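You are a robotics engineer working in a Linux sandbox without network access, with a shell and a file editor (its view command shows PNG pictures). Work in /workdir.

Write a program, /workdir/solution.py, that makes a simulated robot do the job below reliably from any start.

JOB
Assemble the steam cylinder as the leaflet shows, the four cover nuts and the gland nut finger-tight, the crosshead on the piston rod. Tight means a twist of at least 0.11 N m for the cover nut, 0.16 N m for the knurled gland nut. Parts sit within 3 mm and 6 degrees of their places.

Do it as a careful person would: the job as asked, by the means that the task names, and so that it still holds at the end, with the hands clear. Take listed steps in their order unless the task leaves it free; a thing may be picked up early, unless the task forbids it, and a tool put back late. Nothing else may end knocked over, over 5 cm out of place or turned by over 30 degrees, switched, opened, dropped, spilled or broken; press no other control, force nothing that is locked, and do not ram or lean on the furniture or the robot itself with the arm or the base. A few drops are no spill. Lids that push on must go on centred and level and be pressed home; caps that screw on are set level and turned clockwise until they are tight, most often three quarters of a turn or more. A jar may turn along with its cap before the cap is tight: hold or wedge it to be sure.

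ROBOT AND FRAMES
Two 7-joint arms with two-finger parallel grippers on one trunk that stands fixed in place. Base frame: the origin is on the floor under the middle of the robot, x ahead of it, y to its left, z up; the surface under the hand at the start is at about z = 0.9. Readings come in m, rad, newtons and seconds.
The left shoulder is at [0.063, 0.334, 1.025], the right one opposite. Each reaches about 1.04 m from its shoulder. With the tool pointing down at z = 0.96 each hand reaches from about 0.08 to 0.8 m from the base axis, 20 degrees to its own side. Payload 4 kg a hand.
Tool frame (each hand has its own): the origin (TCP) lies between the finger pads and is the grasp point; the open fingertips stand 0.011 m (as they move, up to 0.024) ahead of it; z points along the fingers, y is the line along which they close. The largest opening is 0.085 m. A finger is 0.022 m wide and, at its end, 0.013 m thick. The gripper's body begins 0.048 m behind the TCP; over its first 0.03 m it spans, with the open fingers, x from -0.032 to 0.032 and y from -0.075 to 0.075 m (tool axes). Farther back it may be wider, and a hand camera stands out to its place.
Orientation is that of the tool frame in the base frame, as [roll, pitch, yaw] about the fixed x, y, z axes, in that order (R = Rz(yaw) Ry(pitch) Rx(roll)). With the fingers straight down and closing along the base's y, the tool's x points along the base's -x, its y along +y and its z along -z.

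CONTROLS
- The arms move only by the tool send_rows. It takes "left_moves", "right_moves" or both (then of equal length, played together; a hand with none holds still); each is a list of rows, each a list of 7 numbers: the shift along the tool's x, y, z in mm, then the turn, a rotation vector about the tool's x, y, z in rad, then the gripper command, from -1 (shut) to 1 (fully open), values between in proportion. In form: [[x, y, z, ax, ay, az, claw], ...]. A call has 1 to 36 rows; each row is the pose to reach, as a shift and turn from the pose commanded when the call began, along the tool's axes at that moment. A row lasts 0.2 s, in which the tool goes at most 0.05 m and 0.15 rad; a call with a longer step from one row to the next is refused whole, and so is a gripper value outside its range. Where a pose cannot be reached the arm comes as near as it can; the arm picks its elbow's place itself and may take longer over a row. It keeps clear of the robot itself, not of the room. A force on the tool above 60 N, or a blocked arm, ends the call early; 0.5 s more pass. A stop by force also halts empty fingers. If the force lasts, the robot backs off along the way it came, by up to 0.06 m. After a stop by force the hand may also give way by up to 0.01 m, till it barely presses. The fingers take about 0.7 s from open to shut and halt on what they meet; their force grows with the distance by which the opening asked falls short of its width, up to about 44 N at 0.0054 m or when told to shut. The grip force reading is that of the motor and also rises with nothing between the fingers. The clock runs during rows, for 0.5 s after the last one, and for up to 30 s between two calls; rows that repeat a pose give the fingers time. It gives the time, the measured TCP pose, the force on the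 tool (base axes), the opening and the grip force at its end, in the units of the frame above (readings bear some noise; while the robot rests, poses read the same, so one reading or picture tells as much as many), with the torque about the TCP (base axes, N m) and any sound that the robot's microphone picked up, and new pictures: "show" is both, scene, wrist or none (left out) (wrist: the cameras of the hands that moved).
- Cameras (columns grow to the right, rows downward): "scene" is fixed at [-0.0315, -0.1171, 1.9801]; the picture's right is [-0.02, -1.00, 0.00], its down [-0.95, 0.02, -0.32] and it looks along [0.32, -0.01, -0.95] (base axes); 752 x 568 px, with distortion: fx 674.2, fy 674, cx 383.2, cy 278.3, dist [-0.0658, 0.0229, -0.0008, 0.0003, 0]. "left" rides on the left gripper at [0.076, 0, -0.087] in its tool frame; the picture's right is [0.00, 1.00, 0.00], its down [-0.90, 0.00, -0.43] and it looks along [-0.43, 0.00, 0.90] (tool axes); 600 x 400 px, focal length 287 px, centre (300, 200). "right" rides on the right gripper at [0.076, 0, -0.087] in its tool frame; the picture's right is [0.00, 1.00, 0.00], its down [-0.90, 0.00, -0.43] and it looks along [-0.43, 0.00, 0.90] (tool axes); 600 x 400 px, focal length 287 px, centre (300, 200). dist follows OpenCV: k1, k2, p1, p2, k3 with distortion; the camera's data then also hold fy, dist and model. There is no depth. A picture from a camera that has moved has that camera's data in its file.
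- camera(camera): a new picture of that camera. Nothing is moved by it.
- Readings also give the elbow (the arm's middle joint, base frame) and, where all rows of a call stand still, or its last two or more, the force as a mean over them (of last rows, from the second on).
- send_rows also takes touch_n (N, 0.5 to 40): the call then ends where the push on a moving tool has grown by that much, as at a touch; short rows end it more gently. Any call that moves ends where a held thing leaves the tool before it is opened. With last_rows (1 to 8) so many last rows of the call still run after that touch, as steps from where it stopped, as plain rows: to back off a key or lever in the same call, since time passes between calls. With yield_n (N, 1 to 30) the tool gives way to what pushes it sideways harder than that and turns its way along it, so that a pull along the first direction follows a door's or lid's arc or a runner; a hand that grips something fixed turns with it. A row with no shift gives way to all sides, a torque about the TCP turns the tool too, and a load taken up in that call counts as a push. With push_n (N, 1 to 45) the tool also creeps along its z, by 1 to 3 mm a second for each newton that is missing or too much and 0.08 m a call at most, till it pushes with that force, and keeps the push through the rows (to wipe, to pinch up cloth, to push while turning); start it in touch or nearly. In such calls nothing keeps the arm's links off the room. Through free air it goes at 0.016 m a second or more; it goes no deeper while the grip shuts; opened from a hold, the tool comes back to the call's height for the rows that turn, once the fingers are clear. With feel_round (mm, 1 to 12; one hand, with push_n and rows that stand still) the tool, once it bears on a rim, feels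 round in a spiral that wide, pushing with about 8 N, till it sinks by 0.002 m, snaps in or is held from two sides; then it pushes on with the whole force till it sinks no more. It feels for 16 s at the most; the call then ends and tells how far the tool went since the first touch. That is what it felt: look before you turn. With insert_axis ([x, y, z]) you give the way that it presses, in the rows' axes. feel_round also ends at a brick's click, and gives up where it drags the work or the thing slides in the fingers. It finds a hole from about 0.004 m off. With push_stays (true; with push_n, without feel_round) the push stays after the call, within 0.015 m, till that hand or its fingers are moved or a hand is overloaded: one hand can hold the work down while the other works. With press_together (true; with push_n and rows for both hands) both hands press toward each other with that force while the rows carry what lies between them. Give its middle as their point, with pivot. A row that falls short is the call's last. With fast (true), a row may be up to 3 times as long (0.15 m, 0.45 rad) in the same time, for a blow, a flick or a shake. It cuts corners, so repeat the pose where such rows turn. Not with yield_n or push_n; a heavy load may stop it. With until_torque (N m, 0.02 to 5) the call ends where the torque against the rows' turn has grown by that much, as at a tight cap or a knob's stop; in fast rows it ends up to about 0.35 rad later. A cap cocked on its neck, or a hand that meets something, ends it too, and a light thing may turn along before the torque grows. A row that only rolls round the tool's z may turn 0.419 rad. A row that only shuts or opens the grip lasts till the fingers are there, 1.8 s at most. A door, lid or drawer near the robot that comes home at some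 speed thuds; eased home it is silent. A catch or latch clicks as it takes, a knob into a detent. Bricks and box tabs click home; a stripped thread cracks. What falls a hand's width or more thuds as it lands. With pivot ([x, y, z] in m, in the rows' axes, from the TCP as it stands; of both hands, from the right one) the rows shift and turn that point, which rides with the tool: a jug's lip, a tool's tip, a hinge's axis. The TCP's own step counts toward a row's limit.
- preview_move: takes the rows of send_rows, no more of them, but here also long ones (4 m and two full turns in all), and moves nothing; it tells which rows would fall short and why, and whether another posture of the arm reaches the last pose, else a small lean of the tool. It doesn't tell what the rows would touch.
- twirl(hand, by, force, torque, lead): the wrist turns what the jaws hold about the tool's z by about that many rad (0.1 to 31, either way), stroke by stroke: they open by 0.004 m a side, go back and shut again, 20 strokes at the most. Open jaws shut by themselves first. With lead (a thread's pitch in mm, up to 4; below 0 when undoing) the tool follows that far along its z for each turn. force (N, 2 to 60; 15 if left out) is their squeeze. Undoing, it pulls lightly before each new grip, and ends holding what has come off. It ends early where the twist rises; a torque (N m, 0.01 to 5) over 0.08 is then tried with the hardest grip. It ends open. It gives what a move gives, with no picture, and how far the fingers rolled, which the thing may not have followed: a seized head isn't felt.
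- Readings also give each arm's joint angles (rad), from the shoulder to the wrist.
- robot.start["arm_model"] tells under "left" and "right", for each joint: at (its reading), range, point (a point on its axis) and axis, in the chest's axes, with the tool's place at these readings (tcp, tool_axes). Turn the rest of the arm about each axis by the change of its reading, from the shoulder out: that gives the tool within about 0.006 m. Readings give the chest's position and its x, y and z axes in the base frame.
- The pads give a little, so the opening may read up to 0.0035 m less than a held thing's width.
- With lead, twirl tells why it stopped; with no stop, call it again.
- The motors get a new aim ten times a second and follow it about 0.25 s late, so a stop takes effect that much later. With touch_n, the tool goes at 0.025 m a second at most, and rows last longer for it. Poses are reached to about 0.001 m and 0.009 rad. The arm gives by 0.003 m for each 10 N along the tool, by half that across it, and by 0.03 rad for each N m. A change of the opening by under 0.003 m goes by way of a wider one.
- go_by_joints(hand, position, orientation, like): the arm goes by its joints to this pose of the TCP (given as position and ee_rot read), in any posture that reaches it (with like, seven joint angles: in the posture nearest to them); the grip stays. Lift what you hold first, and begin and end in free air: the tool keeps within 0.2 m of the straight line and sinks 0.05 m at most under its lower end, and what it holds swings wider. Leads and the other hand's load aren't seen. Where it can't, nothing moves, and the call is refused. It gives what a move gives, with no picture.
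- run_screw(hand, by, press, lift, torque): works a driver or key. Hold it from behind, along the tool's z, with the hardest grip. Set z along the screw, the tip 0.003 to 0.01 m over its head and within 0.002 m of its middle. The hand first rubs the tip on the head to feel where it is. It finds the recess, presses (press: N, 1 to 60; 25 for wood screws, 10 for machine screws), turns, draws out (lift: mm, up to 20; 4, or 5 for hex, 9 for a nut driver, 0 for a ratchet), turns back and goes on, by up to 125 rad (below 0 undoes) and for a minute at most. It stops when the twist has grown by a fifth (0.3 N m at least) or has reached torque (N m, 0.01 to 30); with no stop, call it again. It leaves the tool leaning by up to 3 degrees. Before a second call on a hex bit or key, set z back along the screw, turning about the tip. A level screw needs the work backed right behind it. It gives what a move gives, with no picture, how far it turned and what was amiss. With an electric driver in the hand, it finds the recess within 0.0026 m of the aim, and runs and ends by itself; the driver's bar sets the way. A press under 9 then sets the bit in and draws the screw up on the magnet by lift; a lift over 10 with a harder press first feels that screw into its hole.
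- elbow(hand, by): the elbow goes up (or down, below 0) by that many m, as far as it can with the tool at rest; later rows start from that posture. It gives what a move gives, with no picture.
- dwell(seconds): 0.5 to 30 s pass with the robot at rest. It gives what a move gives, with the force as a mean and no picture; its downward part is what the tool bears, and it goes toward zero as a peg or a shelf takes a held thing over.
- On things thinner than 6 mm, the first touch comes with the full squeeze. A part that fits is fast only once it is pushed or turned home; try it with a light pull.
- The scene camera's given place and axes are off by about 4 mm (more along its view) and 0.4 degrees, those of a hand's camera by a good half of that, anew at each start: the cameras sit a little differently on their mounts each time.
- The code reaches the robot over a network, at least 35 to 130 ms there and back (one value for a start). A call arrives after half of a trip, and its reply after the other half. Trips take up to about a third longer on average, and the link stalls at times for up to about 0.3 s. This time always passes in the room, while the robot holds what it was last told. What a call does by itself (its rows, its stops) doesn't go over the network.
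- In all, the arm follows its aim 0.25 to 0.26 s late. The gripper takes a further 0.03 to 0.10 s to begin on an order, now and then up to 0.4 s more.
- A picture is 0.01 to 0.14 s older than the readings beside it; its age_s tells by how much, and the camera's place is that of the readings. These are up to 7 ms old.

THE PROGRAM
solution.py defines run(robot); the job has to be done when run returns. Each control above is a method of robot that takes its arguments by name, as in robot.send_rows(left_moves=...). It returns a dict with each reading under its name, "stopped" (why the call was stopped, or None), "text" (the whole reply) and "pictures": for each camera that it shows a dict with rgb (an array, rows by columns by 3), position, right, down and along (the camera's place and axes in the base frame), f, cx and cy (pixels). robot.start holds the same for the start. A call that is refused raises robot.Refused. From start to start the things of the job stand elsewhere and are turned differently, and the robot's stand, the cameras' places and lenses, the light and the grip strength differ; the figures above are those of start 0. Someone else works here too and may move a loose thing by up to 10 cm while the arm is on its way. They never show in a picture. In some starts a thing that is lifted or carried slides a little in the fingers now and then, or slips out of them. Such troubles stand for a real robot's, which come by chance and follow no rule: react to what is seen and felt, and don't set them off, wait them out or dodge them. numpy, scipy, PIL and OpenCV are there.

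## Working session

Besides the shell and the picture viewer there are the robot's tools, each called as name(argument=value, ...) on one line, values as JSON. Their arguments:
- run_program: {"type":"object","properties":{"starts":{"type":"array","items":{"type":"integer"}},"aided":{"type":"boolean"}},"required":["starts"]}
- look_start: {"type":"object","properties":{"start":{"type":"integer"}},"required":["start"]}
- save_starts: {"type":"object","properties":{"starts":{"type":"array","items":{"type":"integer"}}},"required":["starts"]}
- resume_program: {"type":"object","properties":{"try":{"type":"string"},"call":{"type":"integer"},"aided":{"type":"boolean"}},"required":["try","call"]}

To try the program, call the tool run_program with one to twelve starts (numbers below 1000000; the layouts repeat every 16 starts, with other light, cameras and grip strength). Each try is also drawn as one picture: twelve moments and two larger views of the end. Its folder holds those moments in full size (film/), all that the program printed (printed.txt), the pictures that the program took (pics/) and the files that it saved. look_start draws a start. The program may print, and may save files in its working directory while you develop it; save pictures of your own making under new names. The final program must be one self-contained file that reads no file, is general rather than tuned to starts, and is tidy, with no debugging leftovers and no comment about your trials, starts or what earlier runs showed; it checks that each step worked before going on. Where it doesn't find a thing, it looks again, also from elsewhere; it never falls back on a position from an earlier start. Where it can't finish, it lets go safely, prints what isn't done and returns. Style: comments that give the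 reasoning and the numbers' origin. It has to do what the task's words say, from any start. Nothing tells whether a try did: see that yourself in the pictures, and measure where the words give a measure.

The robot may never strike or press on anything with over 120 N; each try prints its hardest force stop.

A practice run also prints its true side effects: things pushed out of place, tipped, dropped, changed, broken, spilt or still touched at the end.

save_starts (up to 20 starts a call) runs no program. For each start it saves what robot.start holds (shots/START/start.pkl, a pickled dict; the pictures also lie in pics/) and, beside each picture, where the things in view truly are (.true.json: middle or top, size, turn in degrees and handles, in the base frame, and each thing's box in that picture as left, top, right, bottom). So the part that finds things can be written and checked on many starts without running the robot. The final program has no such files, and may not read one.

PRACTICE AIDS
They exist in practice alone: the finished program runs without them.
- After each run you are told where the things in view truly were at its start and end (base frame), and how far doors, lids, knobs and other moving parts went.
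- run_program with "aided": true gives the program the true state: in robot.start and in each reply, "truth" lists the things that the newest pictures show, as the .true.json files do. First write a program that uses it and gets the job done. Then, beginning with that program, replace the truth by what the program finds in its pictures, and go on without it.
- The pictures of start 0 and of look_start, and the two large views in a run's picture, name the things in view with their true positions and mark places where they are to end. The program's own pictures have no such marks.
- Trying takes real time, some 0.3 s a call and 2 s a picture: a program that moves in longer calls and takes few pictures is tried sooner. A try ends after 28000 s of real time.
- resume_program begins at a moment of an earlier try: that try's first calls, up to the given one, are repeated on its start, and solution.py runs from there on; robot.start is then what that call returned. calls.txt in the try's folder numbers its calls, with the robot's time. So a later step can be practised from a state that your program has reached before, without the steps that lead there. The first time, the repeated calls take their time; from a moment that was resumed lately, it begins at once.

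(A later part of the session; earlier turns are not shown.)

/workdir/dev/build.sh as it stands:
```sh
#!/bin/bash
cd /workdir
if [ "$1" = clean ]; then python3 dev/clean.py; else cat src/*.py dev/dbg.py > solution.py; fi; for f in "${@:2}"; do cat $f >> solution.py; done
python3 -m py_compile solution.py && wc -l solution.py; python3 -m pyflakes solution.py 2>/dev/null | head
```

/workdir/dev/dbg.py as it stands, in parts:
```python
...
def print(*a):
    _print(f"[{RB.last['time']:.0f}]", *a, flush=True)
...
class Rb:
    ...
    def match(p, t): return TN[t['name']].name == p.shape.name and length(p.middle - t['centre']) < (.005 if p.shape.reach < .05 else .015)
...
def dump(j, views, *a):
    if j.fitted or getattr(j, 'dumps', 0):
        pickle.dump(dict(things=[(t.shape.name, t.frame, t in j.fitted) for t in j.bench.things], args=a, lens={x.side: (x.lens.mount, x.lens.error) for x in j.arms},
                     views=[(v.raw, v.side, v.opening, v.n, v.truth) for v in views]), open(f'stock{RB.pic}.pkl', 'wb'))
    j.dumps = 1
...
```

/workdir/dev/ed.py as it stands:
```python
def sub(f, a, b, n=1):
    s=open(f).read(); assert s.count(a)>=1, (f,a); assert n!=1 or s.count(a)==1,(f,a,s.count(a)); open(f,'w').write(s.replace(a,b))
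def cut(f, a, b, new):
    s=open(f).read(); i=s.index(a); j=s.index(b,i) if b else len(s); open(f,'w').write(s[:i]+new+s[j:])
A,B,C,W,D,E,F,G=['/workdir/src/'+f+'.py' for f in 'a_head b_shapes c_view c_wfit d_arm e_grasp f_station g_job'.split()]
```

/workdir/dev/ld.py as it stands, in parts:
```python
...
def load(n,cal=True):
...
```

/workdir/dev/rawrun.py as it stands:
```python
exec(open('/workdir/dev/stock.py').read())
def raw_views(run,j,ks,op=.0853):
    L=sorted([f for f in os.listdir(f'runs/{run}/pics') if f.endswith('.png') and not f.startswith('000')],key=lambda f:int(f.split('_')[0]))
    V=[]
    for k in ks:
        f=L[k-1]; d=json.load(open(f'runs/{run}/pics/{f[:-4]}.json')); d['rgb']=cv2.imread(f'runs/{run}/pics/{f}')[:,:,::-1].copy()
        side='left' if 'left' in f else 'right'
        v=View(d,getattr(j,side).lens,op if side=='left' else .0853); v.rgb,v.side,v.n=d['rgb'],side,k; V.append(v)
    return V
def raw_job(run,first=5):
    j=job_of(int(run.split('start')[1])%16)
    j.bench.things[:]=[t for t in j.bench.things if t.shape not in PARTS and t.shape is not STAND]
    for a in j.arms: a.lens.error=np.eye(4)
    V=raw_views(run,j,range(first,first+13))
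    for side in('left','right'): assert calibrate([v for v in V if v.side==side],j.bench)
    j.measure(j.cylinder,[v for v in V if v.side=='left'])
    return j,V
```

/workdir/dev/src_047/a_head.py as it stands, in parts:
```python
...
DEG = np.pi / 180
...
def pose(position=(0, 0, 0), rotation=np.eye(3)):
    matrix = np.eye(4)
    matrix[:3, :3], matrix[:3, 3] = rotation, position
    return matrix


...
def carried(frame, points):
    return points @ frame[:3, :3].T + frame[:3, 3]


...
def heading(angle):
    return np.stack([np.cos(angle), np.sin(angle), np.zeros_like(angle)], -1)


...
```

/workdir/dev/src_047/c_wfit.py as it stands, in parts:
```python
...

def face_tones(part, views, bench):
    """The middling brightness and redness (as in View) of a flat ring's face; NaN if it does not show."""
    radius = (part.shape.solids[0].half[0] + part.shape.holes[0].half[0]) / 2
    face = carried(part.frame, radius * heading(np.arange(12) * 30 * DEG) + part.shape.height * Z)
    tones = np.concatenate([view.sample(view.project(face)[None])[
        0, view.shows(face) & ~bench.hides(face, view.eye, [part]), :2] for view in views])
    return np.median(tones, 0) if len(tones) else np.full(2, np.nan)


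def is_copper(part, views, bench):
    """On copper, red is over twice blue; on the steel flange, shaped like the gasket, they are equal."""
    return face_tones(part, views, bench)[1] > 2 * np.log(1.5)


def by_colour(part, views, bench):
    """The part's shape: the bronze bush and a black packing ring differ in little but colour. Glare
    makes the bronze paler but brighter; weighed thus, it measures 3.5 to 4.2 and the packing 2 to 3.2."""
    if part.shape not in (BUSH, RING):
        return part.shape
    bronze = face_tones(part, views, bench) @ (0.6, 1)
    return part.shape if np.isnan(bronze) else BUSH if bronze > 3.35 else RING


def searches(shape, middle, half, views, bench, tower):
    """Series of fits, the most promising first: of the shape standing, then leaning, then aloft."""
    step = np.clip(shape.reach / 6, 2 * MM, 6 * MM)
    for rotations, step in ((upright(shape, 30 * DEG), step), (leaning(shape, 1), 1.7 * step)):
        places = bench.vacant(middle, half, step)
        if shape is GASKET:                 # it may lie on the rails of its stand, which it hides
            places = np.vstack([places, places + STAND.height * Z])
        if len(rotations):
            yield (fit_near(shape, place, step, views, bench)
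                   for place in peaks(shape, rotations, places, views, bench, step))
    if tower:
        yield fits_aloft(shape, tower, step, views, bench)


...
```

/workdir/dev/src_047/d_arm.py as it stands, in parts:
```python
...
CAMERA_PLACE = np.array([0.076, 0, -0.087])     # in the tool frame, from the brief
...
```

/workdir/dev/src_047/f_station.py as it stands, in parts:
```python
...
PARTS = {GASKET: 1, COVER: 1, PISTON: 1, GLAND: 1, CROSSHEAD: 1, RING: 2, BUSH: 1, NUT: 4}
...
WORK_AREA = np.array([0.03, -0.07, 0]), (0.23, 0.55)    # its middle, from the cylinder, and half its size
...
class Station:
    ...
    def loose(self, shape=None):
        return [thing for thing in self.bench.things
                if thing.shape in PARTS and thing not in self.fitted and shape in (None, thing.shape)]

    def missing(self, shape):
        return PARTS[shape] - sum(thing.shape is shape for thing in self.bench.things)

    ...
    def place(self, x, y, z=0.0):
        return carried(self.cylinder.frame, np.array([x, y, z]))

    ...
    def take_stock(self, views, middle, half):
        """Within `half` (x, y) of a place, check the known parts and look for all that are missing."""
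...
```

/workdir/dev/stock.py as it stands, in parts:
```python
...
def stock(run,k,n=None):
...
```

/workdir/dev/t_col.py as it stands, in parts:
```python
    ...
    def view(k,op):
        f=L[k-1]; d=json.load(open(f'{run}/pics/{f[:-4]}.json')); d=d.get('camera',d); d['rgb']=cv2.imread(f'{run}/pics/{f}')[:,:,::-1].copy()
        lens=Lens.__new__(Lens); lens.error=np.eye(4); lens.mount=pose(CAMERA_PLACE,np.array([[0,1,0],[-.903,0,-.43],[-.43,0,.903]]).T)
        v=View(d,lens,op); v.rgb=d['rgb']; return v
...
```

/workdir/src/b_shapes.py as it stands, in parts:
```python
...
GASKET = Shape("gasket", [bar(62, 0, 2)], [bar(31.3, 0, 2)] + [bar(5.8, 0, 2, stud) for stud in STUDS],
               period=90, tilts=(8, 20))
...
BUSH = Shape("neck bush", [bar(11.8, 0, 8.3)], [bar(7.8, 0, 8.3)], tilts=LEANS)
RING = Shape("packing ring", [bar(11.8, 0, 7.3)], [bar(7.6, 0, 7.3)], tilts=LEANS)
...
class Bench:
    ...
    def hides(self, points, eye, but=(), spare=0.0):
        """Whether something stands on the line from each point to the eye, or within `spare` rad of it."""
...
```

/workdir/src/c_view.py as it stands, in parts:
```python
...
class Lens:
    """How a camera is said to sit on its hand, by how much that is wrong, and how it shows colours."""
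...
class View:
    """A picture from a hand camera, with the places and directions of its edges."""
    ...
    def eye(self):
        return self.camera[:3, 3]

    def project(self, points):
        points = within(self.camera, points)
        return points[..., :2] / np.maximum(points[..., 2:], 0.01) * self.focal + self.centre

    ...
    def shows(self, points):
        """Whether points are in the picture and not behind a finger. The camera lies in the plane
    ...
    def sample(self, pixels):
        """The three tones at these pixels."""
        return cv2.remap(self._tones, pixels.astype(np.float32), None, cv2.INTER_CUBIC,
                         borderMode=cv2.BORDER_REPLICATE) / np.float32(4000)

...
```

```bash
cd /workdir && python3 - <<'EOF'
exec(open('/workdir/dev/ed.py').read())
cut(W,'def face_tones','def searches','''def face_tones(part, views, bench):
    """How much brighter and redder (as in View) than the wood a flat ring's face is; NaN if it is hidden.
    Taken against the wood, this does not depend on a camera's colour cast or on the light."""
    radius = (part.shape.solids[0].half[0] + part.shape.holes[0].half[0]) / 2
    face = carried(part.frame, radius * heading(np.arange(12) * 30 * DEG) + part.shape.height * Z)
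    tones = np.concatenate([(view.sample(view.project(face)[None]) - view.lens.wood)[
        0, view.shows(face) & ~bench.hides(face, view.eye, [part]), :2] for view in views])
    return np.median(tones, 0) if len(tones) else np.full(2, np.nan)


def is_copper(part, views, bench):
    """The steel flange is shaped like the gasket, but measures -0.7 in redness against copper's 0.55."""
    return face_tones(part, views, bench)[1] > 0.1


def by_colour(part, views, bench):
    """The part's shape: the bronze bush and a black packing ring differ in little but colour. Glare makes
    the bronze paler but brighter; weighed thus, it measures -0.4 to 0.4 and the packing -2 to -0.7."""
    if part.shape not in (BUSH, RING):
        return part.shape
    bronze = face_tones(part, views, bench) @ (0.6, 1)
    return part.shape if np.isnan(bronze) else BUSH if bronze > -0.58 else RING


''')
EOF
dev/build.sh clean; cat dev/t_plan.py | head -40
cat > dev/t_wb.py <<'EOF'
exec(open('/workdir/dev/rawrun.py').read())
import collections,time
R=pickle.load(open('v/col0.pkl','rb'))+pickle.load(open('v/col1.pkl','rb'))
Wd=collections.defaultdict(list)
for r in R:
    if r['kind']=='wood' and r['t'] is not None and r['n']>40: Wd[r['s'],r['side']].append(r['t'])
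np.set_printoptions(precision=2,suppress=True)
for run in sys.argv[1:]:
    s=int(run.split('start')[1])
    try: j,V=raw_job(run,5)
    except AssertionError:
        print(run,'no calib'); continue
    print(run,[a.lens.wood-np.median(Wd[s,a.side],0) for a in j.arms] if (s,'left') in Wd else '',flush=True)
    j.take_stock(V,j.place(*WORK_AREA[0]),WORK_AREA[1])
    print('   ',[(p.shape.name.split()[1],round(float(face_tones(p,V,j.bench)@(0.6,1) if p.shape is not GASKET else face_tones(p,V,j.bench)[1]),2)) for p in j.loose() if p.shape in(RING,BUSH,GASKET)],{s.name:j.missing(s) for s in PARTS if j.missing(s)},flush=True)
EOF
timeout 500 python3 dev/t_wb.py 047_start406 047_start400 047_start403 045_start303 045_start307 047_start415
```

```text
unused: ['run']
attrs never read: set()
2093 lines; >110: 1 >100: 165
600 112     lens.wood = np.median([views[int(match[0])].sample(match[None, None, 2:4]) for match in matches], (0, 1, 2))
2092 solution.py
# plan coverage: each part of each layout, grasp + route from park, + set-down plan
exec(open('/workdir/dev/t_why.py').read().split("if __name__")[0])
def job_of(n):
    r=Fake(n); j=Assembly(r); b=j.bench
    b.things=[Thing(ALL[nm],f) for nm,f in pickle.load(open(f'data/{n}/things.pkl','rb'))]
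    j.cylinder=b.things[0]; b.things+=[Thing(s,j.cylinder.frame) for s in BYSTANDERS if all(t.shape is not s for t in b.things)]
    r.elbow=lambda **k: dict(r.r)
    for a in j.arms[::-1]: a.unfold(); a.park()
    return j
def rel(j,p): return f"{p.shape.name.split()[-1]}{((p.middle-j.cylinder.frame[:3,3])/MM).round().astype(int).tolist()}T{lean_of(p.frame)/DEG:.0f}"
def fake_take(j,part,g):
    arm=j.use(g.arm); arm.opening=g.pinch.opening
    if not arm.travel(backed(g.tool,HOVER)): return False
    arm.opening=g.pinch.width; arm.grip(g.pinch.width)
    arm.held=Thing(part.shape,np.linalg.inv(g.tool)@part.frame); arm.pinch,arm.held_width,arm.source=g.pinch,arm.width,part; j.bench.things.remove(part); return True
def move(j,part,out,force=False):
    for k in range(4):
        g=best_grasp([j.left],part,j.bench,only_square=True)
        if g and g.cost<=7.5 and not force: return part,g
        force=False
        g=best_grasp(j.arms,part,j.bench)
        if g is None or (g.cost>18 and part.shape.reach<.02):
            pl=(drags(j.arms,part,j.bench,j.chance) or [None])[0]
            out.append(f'{rel(j,part)} DRAG {g and round(g.cost)} '+('NOPLAN' if not pl else f'{pl[0].side} '+('' if j.use(pl[0]).route(backed(pl[1],HOVER)) else 'NOROUTE'))); return None,None
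        s=f'{rel(j,part)} {g.arm.side[0]}{g.cost:.0f}'
        if not fake_take(j,part,g): out.append(s+' NOROUTE'); return None,None
        try: part=j.set_down(g.arm)
        except Hopeless: out.append(s+' NOSPOT'); g.arm.held=None; return None,None
        out.append(s+'>'+rel(j,part))
    out.append('LOOP'); return None,None
if __name__=='__main__':
  for n in map(int,sys.argv[1:]):
    t=time.time(); j=job_of(n); out=[]
    for sh in (GASKET,PISTON,None,COVER,NUT,NUT,NUT,NUT,BUSH,RING,RING,GLAND,CROSSHEAD):
        if sh is None:
            j.bench.headroom=.9+CROSSHEAD.height+.015
            cov=Bench()
            for p in sorted(j.loose(),key=lambda p:-length(p.middle-j.cylinder.middle)):
                cov.things=j.bench.things+[Thing(COVER,j.seat(COVER_SEAT))]
                if p.shape is not COVER and length((p.middle-j.cylinder.middle)[:2])<.16:
047_start406 [array([-0.06,  0.01, -0.01], dtype=float32), array([-0.05,  0.01, -0.05], dtype=float32)]Traceback (most recent call last):
  File "/workdir/dev/t_wb.py", line 15, in <module>
    print('   ',[(p.shape.name.split()[1],round(float(face_tones(p,V,j.bench)@(0.6,1) if p.shape is not GASKET else face_tones(p,V,j.bench)[1]),2)) for p in j.loose() if p.shape in(RING,BUSH,GASKET)],{s.name:j.missing(s) for s in PARTS if j.missing(s)},flush=True)
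                  ~~~~~~~~~~~~~~~~~~~~^^^
IndexError: list index out of range
```

```bash
cd /workdir && python3 - <<'EOF'
exec(open('/workdir/dev/ed.py').read())
sub(C,'''    lens.wood = np.median([views[int(match[0])].sample(match[None, None, 2:4]) for match in matches], (0, 1, 2))
''','''    lens.wood = np.median([views[int(row[0])].sample(row[None, None, 2:4])[0, 0] for row in matches], 0)
''')
EOF
dev/build.sh clean; sed -i 's/name.split()\[1\]/name.split()[-1]/' dev/t_wb.py
(OMP_NUM_THREADS=1 timeout 560 python3 dev/t_wb.py 047_start406 047_start400 047_start401 047_start402 047_start403 047_start404 047_start405 047_start407 047_start412 047_start413 047_start414 047_start415 > v/c0.log 2>&1 &); OMP_NUM_THREADS=1 timeout 560 python3 dev/t_wb.py 045_start30{0..9} 045_start31{0,1} > v/c1.log 2>&1; sleep 5; cat v/c0.log v/c1.log | sed 's/array(//g; s/, dtype=float32)//g'
```

```text
unused: ['run']
attrs never read: set()
2093 lines; >110: 0 >100: 165
2092 solution.py
047_start406 [[-0.06,  0.01, -0.01], [-0.05,  0.01, -0.05]]
    [('gasket', 0.53), ('ring', -0.95), ('ring', -1.03), ('bush', 0.27)] {}
047_start400 [[-0.08,  0.  , -0.02], [-0.03, -0.01, -0.01]]
    [('gasket', 0.53), ('ring', -1.12), ('ring', -1.18), ('bush', 0.12)] {}
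047_start401 [[-0.07,  0.03, -0.02], [-0.04, -0.  , -0.  ]]
    [('gasket', 0.45), ('ring', -1.17), ('ring', -1.24), ('bush', 0.3)] {}
047_start402 [[-0.03,  0.01, -0.01], [-0.08, -0.01, -0.01]]
    [('gasket', 0.51), ('ring', -1.13), ('ring', -1.02), ('bush', 0.13)] {}
047_start403 [[-0.04,  0.05, -0.01], [-0.04,  0.05, -0.02]]
    [('gasket', 0.56), ('ring', -1.14), ('ring', -1.09), ('bush', 0.17)] {}
047_start404 [[-0.02,  0.03, -0.01], [-0.06, -0.01, -0.01]]
    [('gasket', 0.49), ('ring', -1.14), ('ring', -1.03), ('bush', 0.15)] {}
047_start405 [[-0.07, -0.  , -0.01], [-0.07,  0.  , -0.01]]
    [('gasket', 0.53), ('ring', -1.15), ('ring', -1.23), ('bush', 0.24)] {'cover nut': 1}
047_start407 [[-0.08, -0.01, -0.01], [-0.05, -0.  , -0.01]]
    [('gasket', 0.53), ('bush', 0.06), ('ring', -1.04), ('ring', -1.05)] {}
047_start412 [[-0.05,  0.01, -0.01], [-0.06, -0.01, -0.  ]]
    [('gasket', 0.54), ('ring', -1.16), ('bush', 0.2), ('ring', -1.05)] {}
047_start413 [[-0.12,  0.02, -0.02], [-0.04, -0.02, -0.01]]
    [('gasket', 0.51), ('ring', -1.07), ('ring', -1.03), ('bush', 0.02)] {}
047_start414 [[-0.02, -0.  , -0.02], [-0.03, -0.01, -0.01]]
    [('gasket', 0.54), ('ring', -1.2), ('bush', 0.14), ('ring', -1.22)] {}
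047_start415 [[-0.09,  0.03, -0.01], [-0.01, -0.01, -0.01]]
045_start300 [[-0.03,  0.01, -0.02], [-0.07, -0.01, -0.01]]
    [('gasket', 0.52), ('ring', -1.24), ('bush', 0.12), ('ring', -1.08)] {}
045_start301 [[-0.06,  0.03, -0.02], [-0.05, -0.03, -0.01]]
    [('gasket', 0.5), ('bush', -0.02), ('ring', -1.07), ('ring', -1.08)] {}
045_start302 [[-0.03,  0.03, -0.02], [-0.03, -0.01, -0.  ]]
    [('gasket', 0.51), ('ring', -1.25), ('ring', -1.27), ('bush', 0.16)] {}
045_start303 [[-0.13, -0.01, -0.01], [-0.02, -0.01, -0.01]]
    [('gasket', 0.58), ('ring', -1.19), ('bush', 0.21), ('ring', -1.02)] {}
045_start304 [[-0.1 ,  0.  , -0.02], [-0.09,  0.01, -0.02]]
    [('gasket', 0.53), ('ring', -1.12), ('ring', -1.17), ('bush', 0.04)] {}
045_start305 [[-0.06,  0.02, -0.01], [-0.02, -0.  , -0.01]]
    [('gasket', 0.48), ('ring', -1.17), ('ring', -1.23), ('bush', 0.36)] {}
045_start306 [[-0.02,  0.01, -0.01], [-0.05, -0.01, -0.  ]]
    [('gasket', 0.52), ('ring', -1.05), ('bush', 0.12), ('ring', -1.08)] {'cover nut': 1}
045_start307 [[-0.03,  0.01, -0.01], [-0.02,  0.  , -0.  ]]
    [('gasket', 0.51), ('ring', -1.21), ('bush', 0.16), ('ring', -1.07)] {}
045_start308 [[-0.09,  0.01, -0.01], [-0.07, -0.01, -0.01]]
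    [('gasket', 0.51), ('ring', -1.11), ('ring', -1.06), ('bush', 0.24)] {}
045_start309 [[-0.07,  0.  , -0.  ], [-0.04,  0.02, -0.  ]]
    [('gasket', 0.59), ('ring', -1.11), ('ring', -1.08), ('bush', 0.18)] {}
045_start310 [[-0.07,  0.03, -0.01], [-0.05, -0.02, -0.01]]
```

save_starts(starts=[520,521,522,523,524,525,526,527,528,529,530,531,532,533,534,535,536,537,538,539])

```text
shots/520: start.pkl, pics/000_scene.true.json, pics/000_right.true.json, pics/000_left.true.json
shots/521: start.pkl, pics/000_scene.true.json, pics/000_right.true.json, pics/000_left.true.json
shots/522: start.pkl, pics/000_scene.true.json, pics/000_right.true.json, pics/000_left.true.json
shots/523: start.pkl, pics/000_scene.true.json, pics/000_right.true.json, pics/000_left.true.json
shots/524: start.pkl, pics/000_scene.true.json, pics/000_right.true.json, pics/000_left.true.json
shots/525: start.pkl, pics/000_scene.true.json, pics/000_right.true.json, pics/000_left.true.json
shots/526: start.pkl, pics/000_scene.true.json, pics/000_right.true.json, pics/000_left.true.json
shots/527: start.pkl, pics/000_scene.true.json, pics/000_right.true.json, pics/000_left.true.json
shots/528: start.pkl, pics/000_scene.true.json, pics/000_right.true.json, pics/000_left.true.json
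shots/529: start.pkl, pics/000_scene.true.json, pics/000_right.true.json, pics/000_left.true.json
shots/530: start.pkl, pics/000_scene.true.json, pics/000_right.true.json, pics/000_left.true.json
shots/531: start.pkl, pics/000_scene.true.json, pics/000_right.true.json, pics/000_left.true.json
shots/532: start.pkl, pics/000_scene.true.json, pics/000_right.true.json, pics/000_left.true.json
shots/533: start.pkl, pics/000_scene.true.json, pics/000_right.true.json, pics/000_left.true.json
shots/534: start.pkl, pics/000_scene.true.json, pics/000_right.true.json, pics/000_left.true.json
shots/535: start.pkl, pics/000_scene.true.json, pics/000_right.true.json, pics/000_left.true.json
shots/536: start.pkl, pics/000_scene.true.json, pics/000_right.true.json, pics/000_left.true.json
shots/537: start.pkl, pics/000_scene.true.json, pics/000_right.true.json, pics/000_left.true.json
shots/538: start.pkl, pics/000_scene.true.json, pics/000_right.true.json, pics/000_left.true.json
shots/539: start.pkl, pics/000_scene.true.json, pics/000_right.true.json, pics/000_left.true.json
```

save_starts(starts=[540,541,542,543,544,545,546,547,548,549,550,551,552,553,554,555,556,557,558,559])

```text
shots/540: start.pkl, pics/000_scene.true.json, pics/000_right.true.json, pics/000_left.true.json
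shots/541: start.pkl, pics/000_scene.true.json, pics/000_right.true.json, pics/000_left.true.json
shots/542: start.pkl, pics/000_scene.true.json, pics/000_right.true.json, pics/000_left.true.json
shots/543: start.pkl, pics/000_scene.true.json, pics/000_right.true.json, pics/000_left.true.json
shots/544: start.pkl, pics/000_scene.true.json, pics/000_right.true.json, pics/000_left.true.json
shots/545: start.pkl, pics/000_scene.true.json, pics/000_right.true.json, pics/000_left.true.json
shots/546: start.pkl, pics/000_scene.true.json, pics/000_right.true.json, pics/000_left.true.json
shots/547: start.pkl, pics/000_scene.true.json, pics/000_right.true.json, pics/000_left.true.json
shots/548: start.pkl, pics/000_scene.true.json, pics/000_right.true.json, pics/000_left.true.json
shots/549: start.pkl, pics/000_scene.true.json, pics/000_right.true.json, pics/000_left.true.json
shots/550: start.pkl, pics/000_scene.true.json, pics/000_right.true.json, pics/000_left.true.json
shots/551: start.pkl, pics/000_scene.true.json, pics/000_right.true.json, pics/000_left.true.json
shots/552: start.pkl, pics/000_scene.true.json, pics/000_right.true.json, pics/000_left.true.json
shots/553: start.pkl, pics/000_scene.true.json, pics/000_right.true.json, pics/000_left.true.json
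shots/554: start.pkl, pics/000_scene.true.json, pics/000_right.true.json, pics/000_left.true.json
shots/555: start.pkl, pics/000_scene.true.json, pics/000_right.true.json, pics/000_left.true.json
shots/556: start.pkl, pics/000_scene.true.json, pics/000_right.true.json, pics/000_left.true.json
shots/557: start.pkl, pics/000_scene.true.json, pics/000_right.true.json, pics/000_left.true.json
shots/558: start.pkl, pics/000_scene.true.json, pics/000_right.true.json, pics/000_left.true.json
shots/559: start.pkl, pics/000_scene.true.json, pics/000_right.true.json, pics/000_left.true.json
```

save_starts(starts=[560,561,562,563,564,565,566,567,568,569,570,571,572,573,574,575,576,577,578,579])

```text
shots/560: start.pkl, pics/000_scene.true.json, pics/000_right.true.json, pics/000_left.true.json
shots/561: start.pkl, pics/000_scene.true.json, pics/000_right.true.json, pics/000_left.true.json
shots/562: start.pkl, pics/000_scene.true.json, pics/000_right.true.json, pics/000_left.true.json
shots/563: start.pkl, pics/000_scene.true.json, pics/000_right.true.json, pics/000_left.true.json
shots/564: start.pkl, pics/000_scene.true.json, pics/000_right.true.json, pics/000_left.true.json
shots/565: start.pkl, pics/000_scene.true.json, pics/000_right.true.json, pics/000_left.true.json
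shots/566: start.pkl, pics/000_scene.true.json, pics/000_right.true.json, pics/000_left.true.json
shots/567: start.pkl, pics/000_scene.true.json, pics/000_right.true.json, pics/000_left.true.json
shots/568: start.pkl, pics/000_scene.true.json, pics/000_right.true.json, pics/000_left.true.json
shots/569: start.pkl, pics/000_scene.true.json, pics/000_right.true.json, pics/000_left.true.json
shots/570: start.pkl, pics/000_scene.true.json, pics/000_right.true.json, pics/000_left.true.json
shots/571: start.pkl, pics/000_scene.true.json, pics/000_right.true.json, pics/000_left.true.json
shots/572: start.pkl, pics/000_scene.true.json, pics/000_right.true.json, pics/000_left.true.json
shots/573: start.pkl, pics/000_scene.true.json, pics/000_right.true.json, pics/000_left.true.json
shots/574: start.pkl, pics/000_scene.true.json, pics/000_right.true.json, pics/000_left.true.json
shots/575: start.pkl, pics/000_scene.true.json, pics/000_right.true.json, pics/000_left.true.json
shots/576: start.pkl, pics/000_scene.true.json, pics/000_right.true.json, pics/000_left.true.json
shots/577: start.pkl, pics/000_scene.true.json, pics/000_right.true.json, pics/000_left.true.json
shots/578: start.pkl, pics/000_scene.true.json, pics/000_right.true.json, pics/000_left.true.json
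shots/579: start.pkl, pics/000_scene.true.json, pics/000_right.true.json, pics/000_left.true.json
```

save_starts(starts=[580,581,582,583,584,585,586,587,588,589,590,591,592,593,594,595,596,597,598,599])

```text
shots/580: start.pkl, pics/000_scene.true.json, pics/000_right.true.json, pics/000_left.true.json
shots/581: start.pkl, pics/000_scene.true.json, pics/000_right.true.json, pics/000_left.true.json
shots/582: start.pkl, pics/000_scene.true.json, pics/000_right.true.json, pics/000_left.true.json
shots/583: start.pkl, pics/000_scene.true.json, pics/000_right.true.json, pics/000_left.true.json
shots/584: start.pkl, pics/000_scene.true.json, pics/000_right.true.json, pics/000_left.true.json
shots/585: start.pkl, pics/000_scene.true.json, pics/000_right.true.json, pics/000_left.true.json
shots/586: start.pkl, pics/000_scene.true.json, pics/000_right.true.json, pics/000_left.true.json
shots/587: start.pkl, pics/000_scene.true.json, pics/000_right.true.json, pics/000_left.true.json
shots/588: start.pkl, pics/000_scene.true.json, pics/000_right.true.json, pics/000_left.true.json
shots/589: start.pkl, pics/000_scene.true.json, pics/000_right.true.json, pics/000_left.true.json
shots/590: start.pkl, pics/000_scene.true.json, pics/000_right.true.json, pics/000_left.true.json
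shots/591: start.pkl, pics/000_scene.true.json, pics/000_right.true.json, pics/000_left.true.json
shots/592: start.pkl, pics/000_scene.true.json, pics/000_right.true.json, pics/000_left.true.json
shots/593: start.pkl, pics/000_scene.true.json, pics/000_right.true.json, pics/000_left.true.json
shots/594: start.pkl, pics/000_scene.true.json, pics/000_right.true.json, pics/000_left.true.json
shots/595: start.pkl, pics/000_scene.true.json, pics/000_right.true.json, pics/000_left.true.json
shots/596: start.pkl, pics/000_scene.true.json, pics/000_right.true.json, pics/000_left.true.json
shots/597: start.pkl, pics/000_scene.true.json, pics/000_right.true.json, pics/000_left.true.json
shots/598: start.pkl, pics/000_scene.true.json, pics/000_right.true.json, pics/000_left.true.json
shots/599: start.pkl, pics/000_scene.true.json, pics/000_right.true.json, pics/000_left.true.json
```

save_starts(starts=[600,601,602,603,604,605,606,607,608,609,610,611,612,613,614,615,616,617,618,619])

```text
shots/600: start.pkl, pics/000_scene.true.json, pics/000_right.true.json, pics/000_left.true.json
shots/601: start.pkl, pics/000_scene.true.json, pics/000_right.true.json, pics/000_left.true.json
shots/602: start.pkl, pics/000_scene.true.json, pics/000_right.true.json, pics/000_left.true.json
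shots/603: start.pkl, pics/000_scene.true.json, pics/000_right.true.json, pics/000_left.true.json
shots/604: start.pkl, pics/000_scene.true.json, pics/000_right.true.json, pics/000_left.true.json
shots/605: start.pkl, pics/000_scene.true.json, pics/000_right.true.json, pics/000_left.true.json
shots/606: start.pkl, pics/000_scene.true.json, pics/000_right.true.json, pics/000_left.true.json
shots/607: start.pkl, pics/000_scene.true.json, pics/000_right.true.json, pics/000_left.true.json
shots/608: start.pkl, pics/000_scene.true.json, pics/000_right.true.json, pics/000_left.true.json
shots/609: start.pkl, pics/000_scene.true.json, pics/000_right.true.json, pics/000_left.true.json
shots/610: start.pkl, pics/000_scene.true.json, pics/000_right.true.json, pics/000_left.true.json
shots/611: start.pkl, pics/000_scene.true.json, pics/000_right.true.json, pics/000_left.true.json
shots/612: start.pkl, pics/000_scene.true.json, pics/000_right.true.json, pics/000_left.true.json
shots/613: start.pkl, pics/000_scene.true.json, pics/000_right.true.json, pics/000_left.true.json
shots/614: start.pkl, pics/000_scene.true.json, pics/000_right.true.json, pics/000_left.true.json
shots/615: start.pkl, pics/000_scene.true.json, pics/000_right.true.json, pics/000_left.true.json
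shots/616: start.pkl, pics/000_scene.true.json, pics/000_right.true.json, pics/000_left.true.json
shots/617: start.pkl, pics/000_scene.true.json, pics/000_right.true.json, pics/000_left.true.json
shots/618: start.pkl, pics/000_scene.true.json, pics/000_right.true.json, pics/000_left.true.json
shots/619: start.pkl, pics/000_scene.true.json, pics/000_right.true.json, pics/000_left.true.json
```

save_starts(starts=[620,621,622,623,624,625,626,627,628,629,630,631,632,633,634,635,636,637,638,639])

```text
shots/620: start.pkl, pics/000_scene.true.json, pics/000_right.true.json, pics/000_left.true.json
shots/621: start.pkl, pics/000_scene.true.json, pics/000_right.true.json, pics/000_left.true.json
shots/622: start.pkl, pics/000_scene.true.json, pics/000_right.true.json, pics/000_left.true.json
shots/623: start.pkl, pics/000_scene.true.json, pics/000_right.true.json, pics/000_left.true.json
shots/624: start.pkl, pics/000_scene.true.json, pics/000_right.true.json, pics/000_left.true.json
shots/625: start.pkl, pics/000_scene.true.json, pics/000_right.true.json, pics/000_left.true.json
shots/626: start.pkl, pics/000_scene.true.json, pics/000_right.true.json, pics/000_left.true.json
shots/627: start.pkl, pics/000_scene.true.json, pics/000_right.true.json, pics/000_left.true.json
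shots/628: start.pkl, pics/000_scene.true.json, pics/000_right.true.json, pics/000_left.true.json
shots/629: start.pkl, pics/000_scene.true.json, pics/000_right.true.json, pics/000_left.true.json
shots/630: start.pkl, pics/000_scene.true.json, pics/000_right.true.json, pics/000_left.true.json
shots/631: start.pkl, pics/000_scene.true.json, pics/000_right.true.json, pics/000_left.true.json
shots/632: start.pkl, pics/000_scene.true.json, pics/000_right.true.json, pics/000_left.true.json
shots/633: start.pkl, pics/000_scene.true.json, pics/000_right.true.json, pics/000_left.true.json
shots/634: start.pkl, pics/000_scene.true.json, pics/000_right.true.json, pics/000_left.true.json
shots/635: start.pkl, pics/000_scene.true.json, pics/000_right.true.json, pics/000_left.true.json
shots/636: start.pkl, pics/000_scene.true.json, pics/000_right.true.json, pics/000_left.true.json
shots/637: start.pkl, pics/000_scene.true.json, pics/000_right.true.json, pics/000_left.true.json
shots/638: start.pkl, pics/000_scene.true.json, pics/000_right.true.json, pics/000_left.true.json
shots/639: start.pkl, pics/000_scene.true.json, pics/000_right.true.json, pics/000_left.true.json
```

save_starts(starts=[640,641,642,643,644,645,646,647,648,649,650,651,652,653,654,655,656,657,658,659])

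```text
shots/640: start.pkl, pics/000_scene.true.json, pics/000_right.true.json, pics/000_left.true.json
shots/641: start.pkl, pics/000_scene.true.json, pics/000_right.true.json, pics/000_left.true.json
shots/642: start.pkl, pics/000_scene.true.json, pics/000_right.true.json, pics/000_left.true.json
shots/643: start.pkl, pics/000_scene.true.json, pics/000_right.true.json, pics/000_left.true.json
shots/644: start.pkl, pics/000_scene.true.json, pics/000_right.true.json, pics/000_left.true.json
shots/645: start.pkl, pics/000_scene.true.json, pics/000_right.true.json, pics/000_left.true.json
shots/646: start.pkl, pics/000_scene.true.json, pics/000_right.true.json, pics/000_left.true.json
shots/647: start.pkl, pics/000_scene.true.json, pics/000_right.true.json, pics/000_left.true.json
shots/648: start.pkl, pics/000_scene.true.json, pics/000_right.true.json, pics/000_left.true.json
shots/649: start.pkl, pics/000_scene.true.json, pics/000_right.true.json, pics/000_left.true.json
shots/650: start.pkl, pics/000_scene.true.json, pics/000_right.true.json, pics/000_left.true.json
shots/651: start.pkl, pics/000_scene.true.json, pics/000_right.true.json, pics/000_left.true.json
shots/652: start.pkl, pics/000_scene.true.json, pics/000_right.true.json, pics/000_left.true.json
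shots/653: start.pkl, pics/000_scene.true.json, pics/000_right.true.json, pics/000_left.true.json
shots/654: start.pkl, pics/000_scene.true.json, pics/000_right.true.json, pics/000_left.true.json
shots/655: start.pkl, pics/000_scene.true.json, pics/000_right.true.json, pics/000_left.true.json
shots/656: start.pkl, pics/000_scene.true.json, pics/000_right.true.json, pics/000_left.true.json
shots/657: start.pkl, pics/000_scene.true.json, pics/000_right.true.json, pics/000_left.true.json
shots/658: start.pkl, pics/000_scene.true.json, pics/000_right.true.json, pics/000_left.true.json
shots/659: start.pkl, pics/000_scene.true.json, pics/000_right.true.json, pics/000_left.true.json
```

```bash
cd /workdir && df -h . | tail -n 1; ls shots/500 shots/500/pics
```

```text
/dev/vda        252G  7.6G   74G  10% /
shots/500:
pics
start.pkl

shots/500/pics:
000_left.json
000_left.png
000_left.true.json
000_right.json
000_right.png
000_right.true.json
000_scene.json
000_scene.png
000_scene.true.json
```

```bash
cd /workdir && cat > dev/t_cams.py <<'EOF'
exec(open('/workdir/dev/stock.py').read())
import glob
rows=[]
src=[(int(d.split('/')[1]),d) for d in glob.glob('shots/*')]+[(int(d.split('start')[1]),d) for d in sorted(glob.glob('runs/0[2-4]*_start*'))]
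for s,d in dict(src).items():
    for side in('left','right'):
        f=f'{d}/pics/000_{side}.png'
        if not os.path.exists(f): continue
        p=json.load(open(f[:-4]+'.json')); p=p.get('camera',p); p['rgb']=cv2.imread(f)[:,:,::-1].copy()
        lens=Lens.__new__(Lens); lens.error=np.eye(4); lens.mount=pose(CAMERA_PLACE,np.array([[0,1,0],[-.903,0,-.43],[-.43,0,.903]]).T)
        v=View(p,lens,.0853); t=v._tones/4000.; m=cv2.erode(1-v.free,np.ones((21,21)))>0
        fing=np.median(t[m],0)
        g=np.log(p['rgb'].astype(np.float32).mean(2)+8); hp=np.abs(cv2.Laplacian(g,-1))
        noise=np.percentile(hp[m],50)
        g1=np.hypot(cv2.Sobel(g,-1,1,0),cv2.Sobel(g,-1,0,1)); gb=cv2.GaussianBlur(g,(0,0),2); g2=np.hypot(cv2.Sobel(gb,-1,1,0),cv2.Sobel(gb,-1,0,1))
        top=(g2>np.percentile(g2,98))&(g1>=cv2.dilate(g1,np.ones((3,3)))*.9); sharp=np.median(g1[top]/g2[top])
        rows.append((s,side,fing[0],fing[1],fing[2],noise,sharp,(p['rgb'].max(2)>=254).mean(),np.percentile(t[...,0],85),p['f']))
pickle.dump(rows,open('v/cams.pkl','wb'))
Aa=np.array([r[2:] for r in rows]); print(len(rows))
for i,nm in enumerate('bright red green noise sharp clip p85 f'.split()):
    o=np.argsort(Aa[:,i]); f=lambda k:f'{rows[k][0]}{rows[k][1][0]}:{Aa[k,i]:.2f}'
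    print(nm,f'med {np.median(Aa[:,i]):.3f} sd {Aa[:,i].std():.3f}','| low',*map(f,o[:6]),'| high',*map(f,o[-6:]))
EOF
python3 dev/t_cams.py
```

```text
496
bright med 3.683 sd 0.139 | low 407r:3.32 303l:3.34 228l:3.36 512l:3.37 413r:3.37 257l:3.38 | high 2l:4.04 649l:4.06 546l:4.08 614l:4.08 536l:4.09 617l:4.28
red med 0.175 sd 0.143 | low 254l:-0.56 622l:-0.24 224r:-0.18 554r:-0.17 648l:-0.15 623l:-0.14 | high 11r:0.50 625r:0.50 11l:0.50 514r:0.52 406l:0.52 406r:1.20
green med 0.006 sd 0.027 | low 510l:-0.09 224r:-0.07 510r:-0.06 585l:-0.06 503r:-0.06 543l:-0.06 | high 305l:0.07 209r:0.07 254l:0.07 221l:0.07 505r:0.07 644r:0.07
noise med 0.066 sd 0.008 | low 537l:0.04 617l:0.05 600l:0.05 309l:0.05 581l:0.05 2l:0.05 | high 626r:0.09 203r:0.09 538r:0.09 257l:0.09 407r:0.09 235r:0.09
sharp med 2.826 sd 0.390 | low 16r:2.01 255r:2.03 228l:2.06 254l:2.07 501l:2.07 207r:2.08 | high 235r:3.89 203r:3.92 579r:3.95 560l:3.96 613l:4.07 509r:4.15
clip med 0.000 sd 0.046 | low 413r:0.00 519r:0.00 585r:0.00 614r:0.00 544r:0.00 551r:0.00 | high 403r:0.22 314r:0.23 400r:0.25 518r:0.26 546l:0.26 617l:0.45
p85 med 5.258 sd 0.115 | low 303l:4.83 257l:4.93 228l:4.98 566l:4.98 251l:4.99 522l:5.01 | high 314r:5.52 632r:5.53 622r:5.53 577r:5.54 518r:5.54 617l:5.57
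f med 286.900 sd 0.000 | low 602l:286.90 602r:286.90 549l:286.90 549r:286.90 555l:286.90 555r:286.90 | high 413l:286.90 413r:286.90 414l:286.90 414r:286.90 415l:286.90 415r:286.90
```

```bash
cd /workdir && python3 - <<'EOF'
import cv2,numpy as np
L=['shots/617/pics/000_left.png','shots/546/pics/000_left.png','runs/043_start254/pics/000_left.png','runs/047_start406/pics/000_right.png','shots/501/pics/000_left.png','shots/512/pics/000_left.png']
I=[cv2.imread(f) for f in L]
cv2.imwrite('v/m.png',np.vstack([np.hstack(I[:3]),np.hstack(I[3:])]))
EOF
dev/build.sh; cat dev/build.sh
```

```text
2215 solution.py
#!/bin/bash
cd /workdir
if [ "$1" = clean ]; then python3 dev/clean.py; else cat src/*.py dev/dbg.py > solution.py; fi; for f in "${@:2}"; do cat $f >> solution.py; done
python3 -m py_compile solution.py && wc -l solution.py; python3 -m pyflakes solution.py 2>/dev/null | head
```

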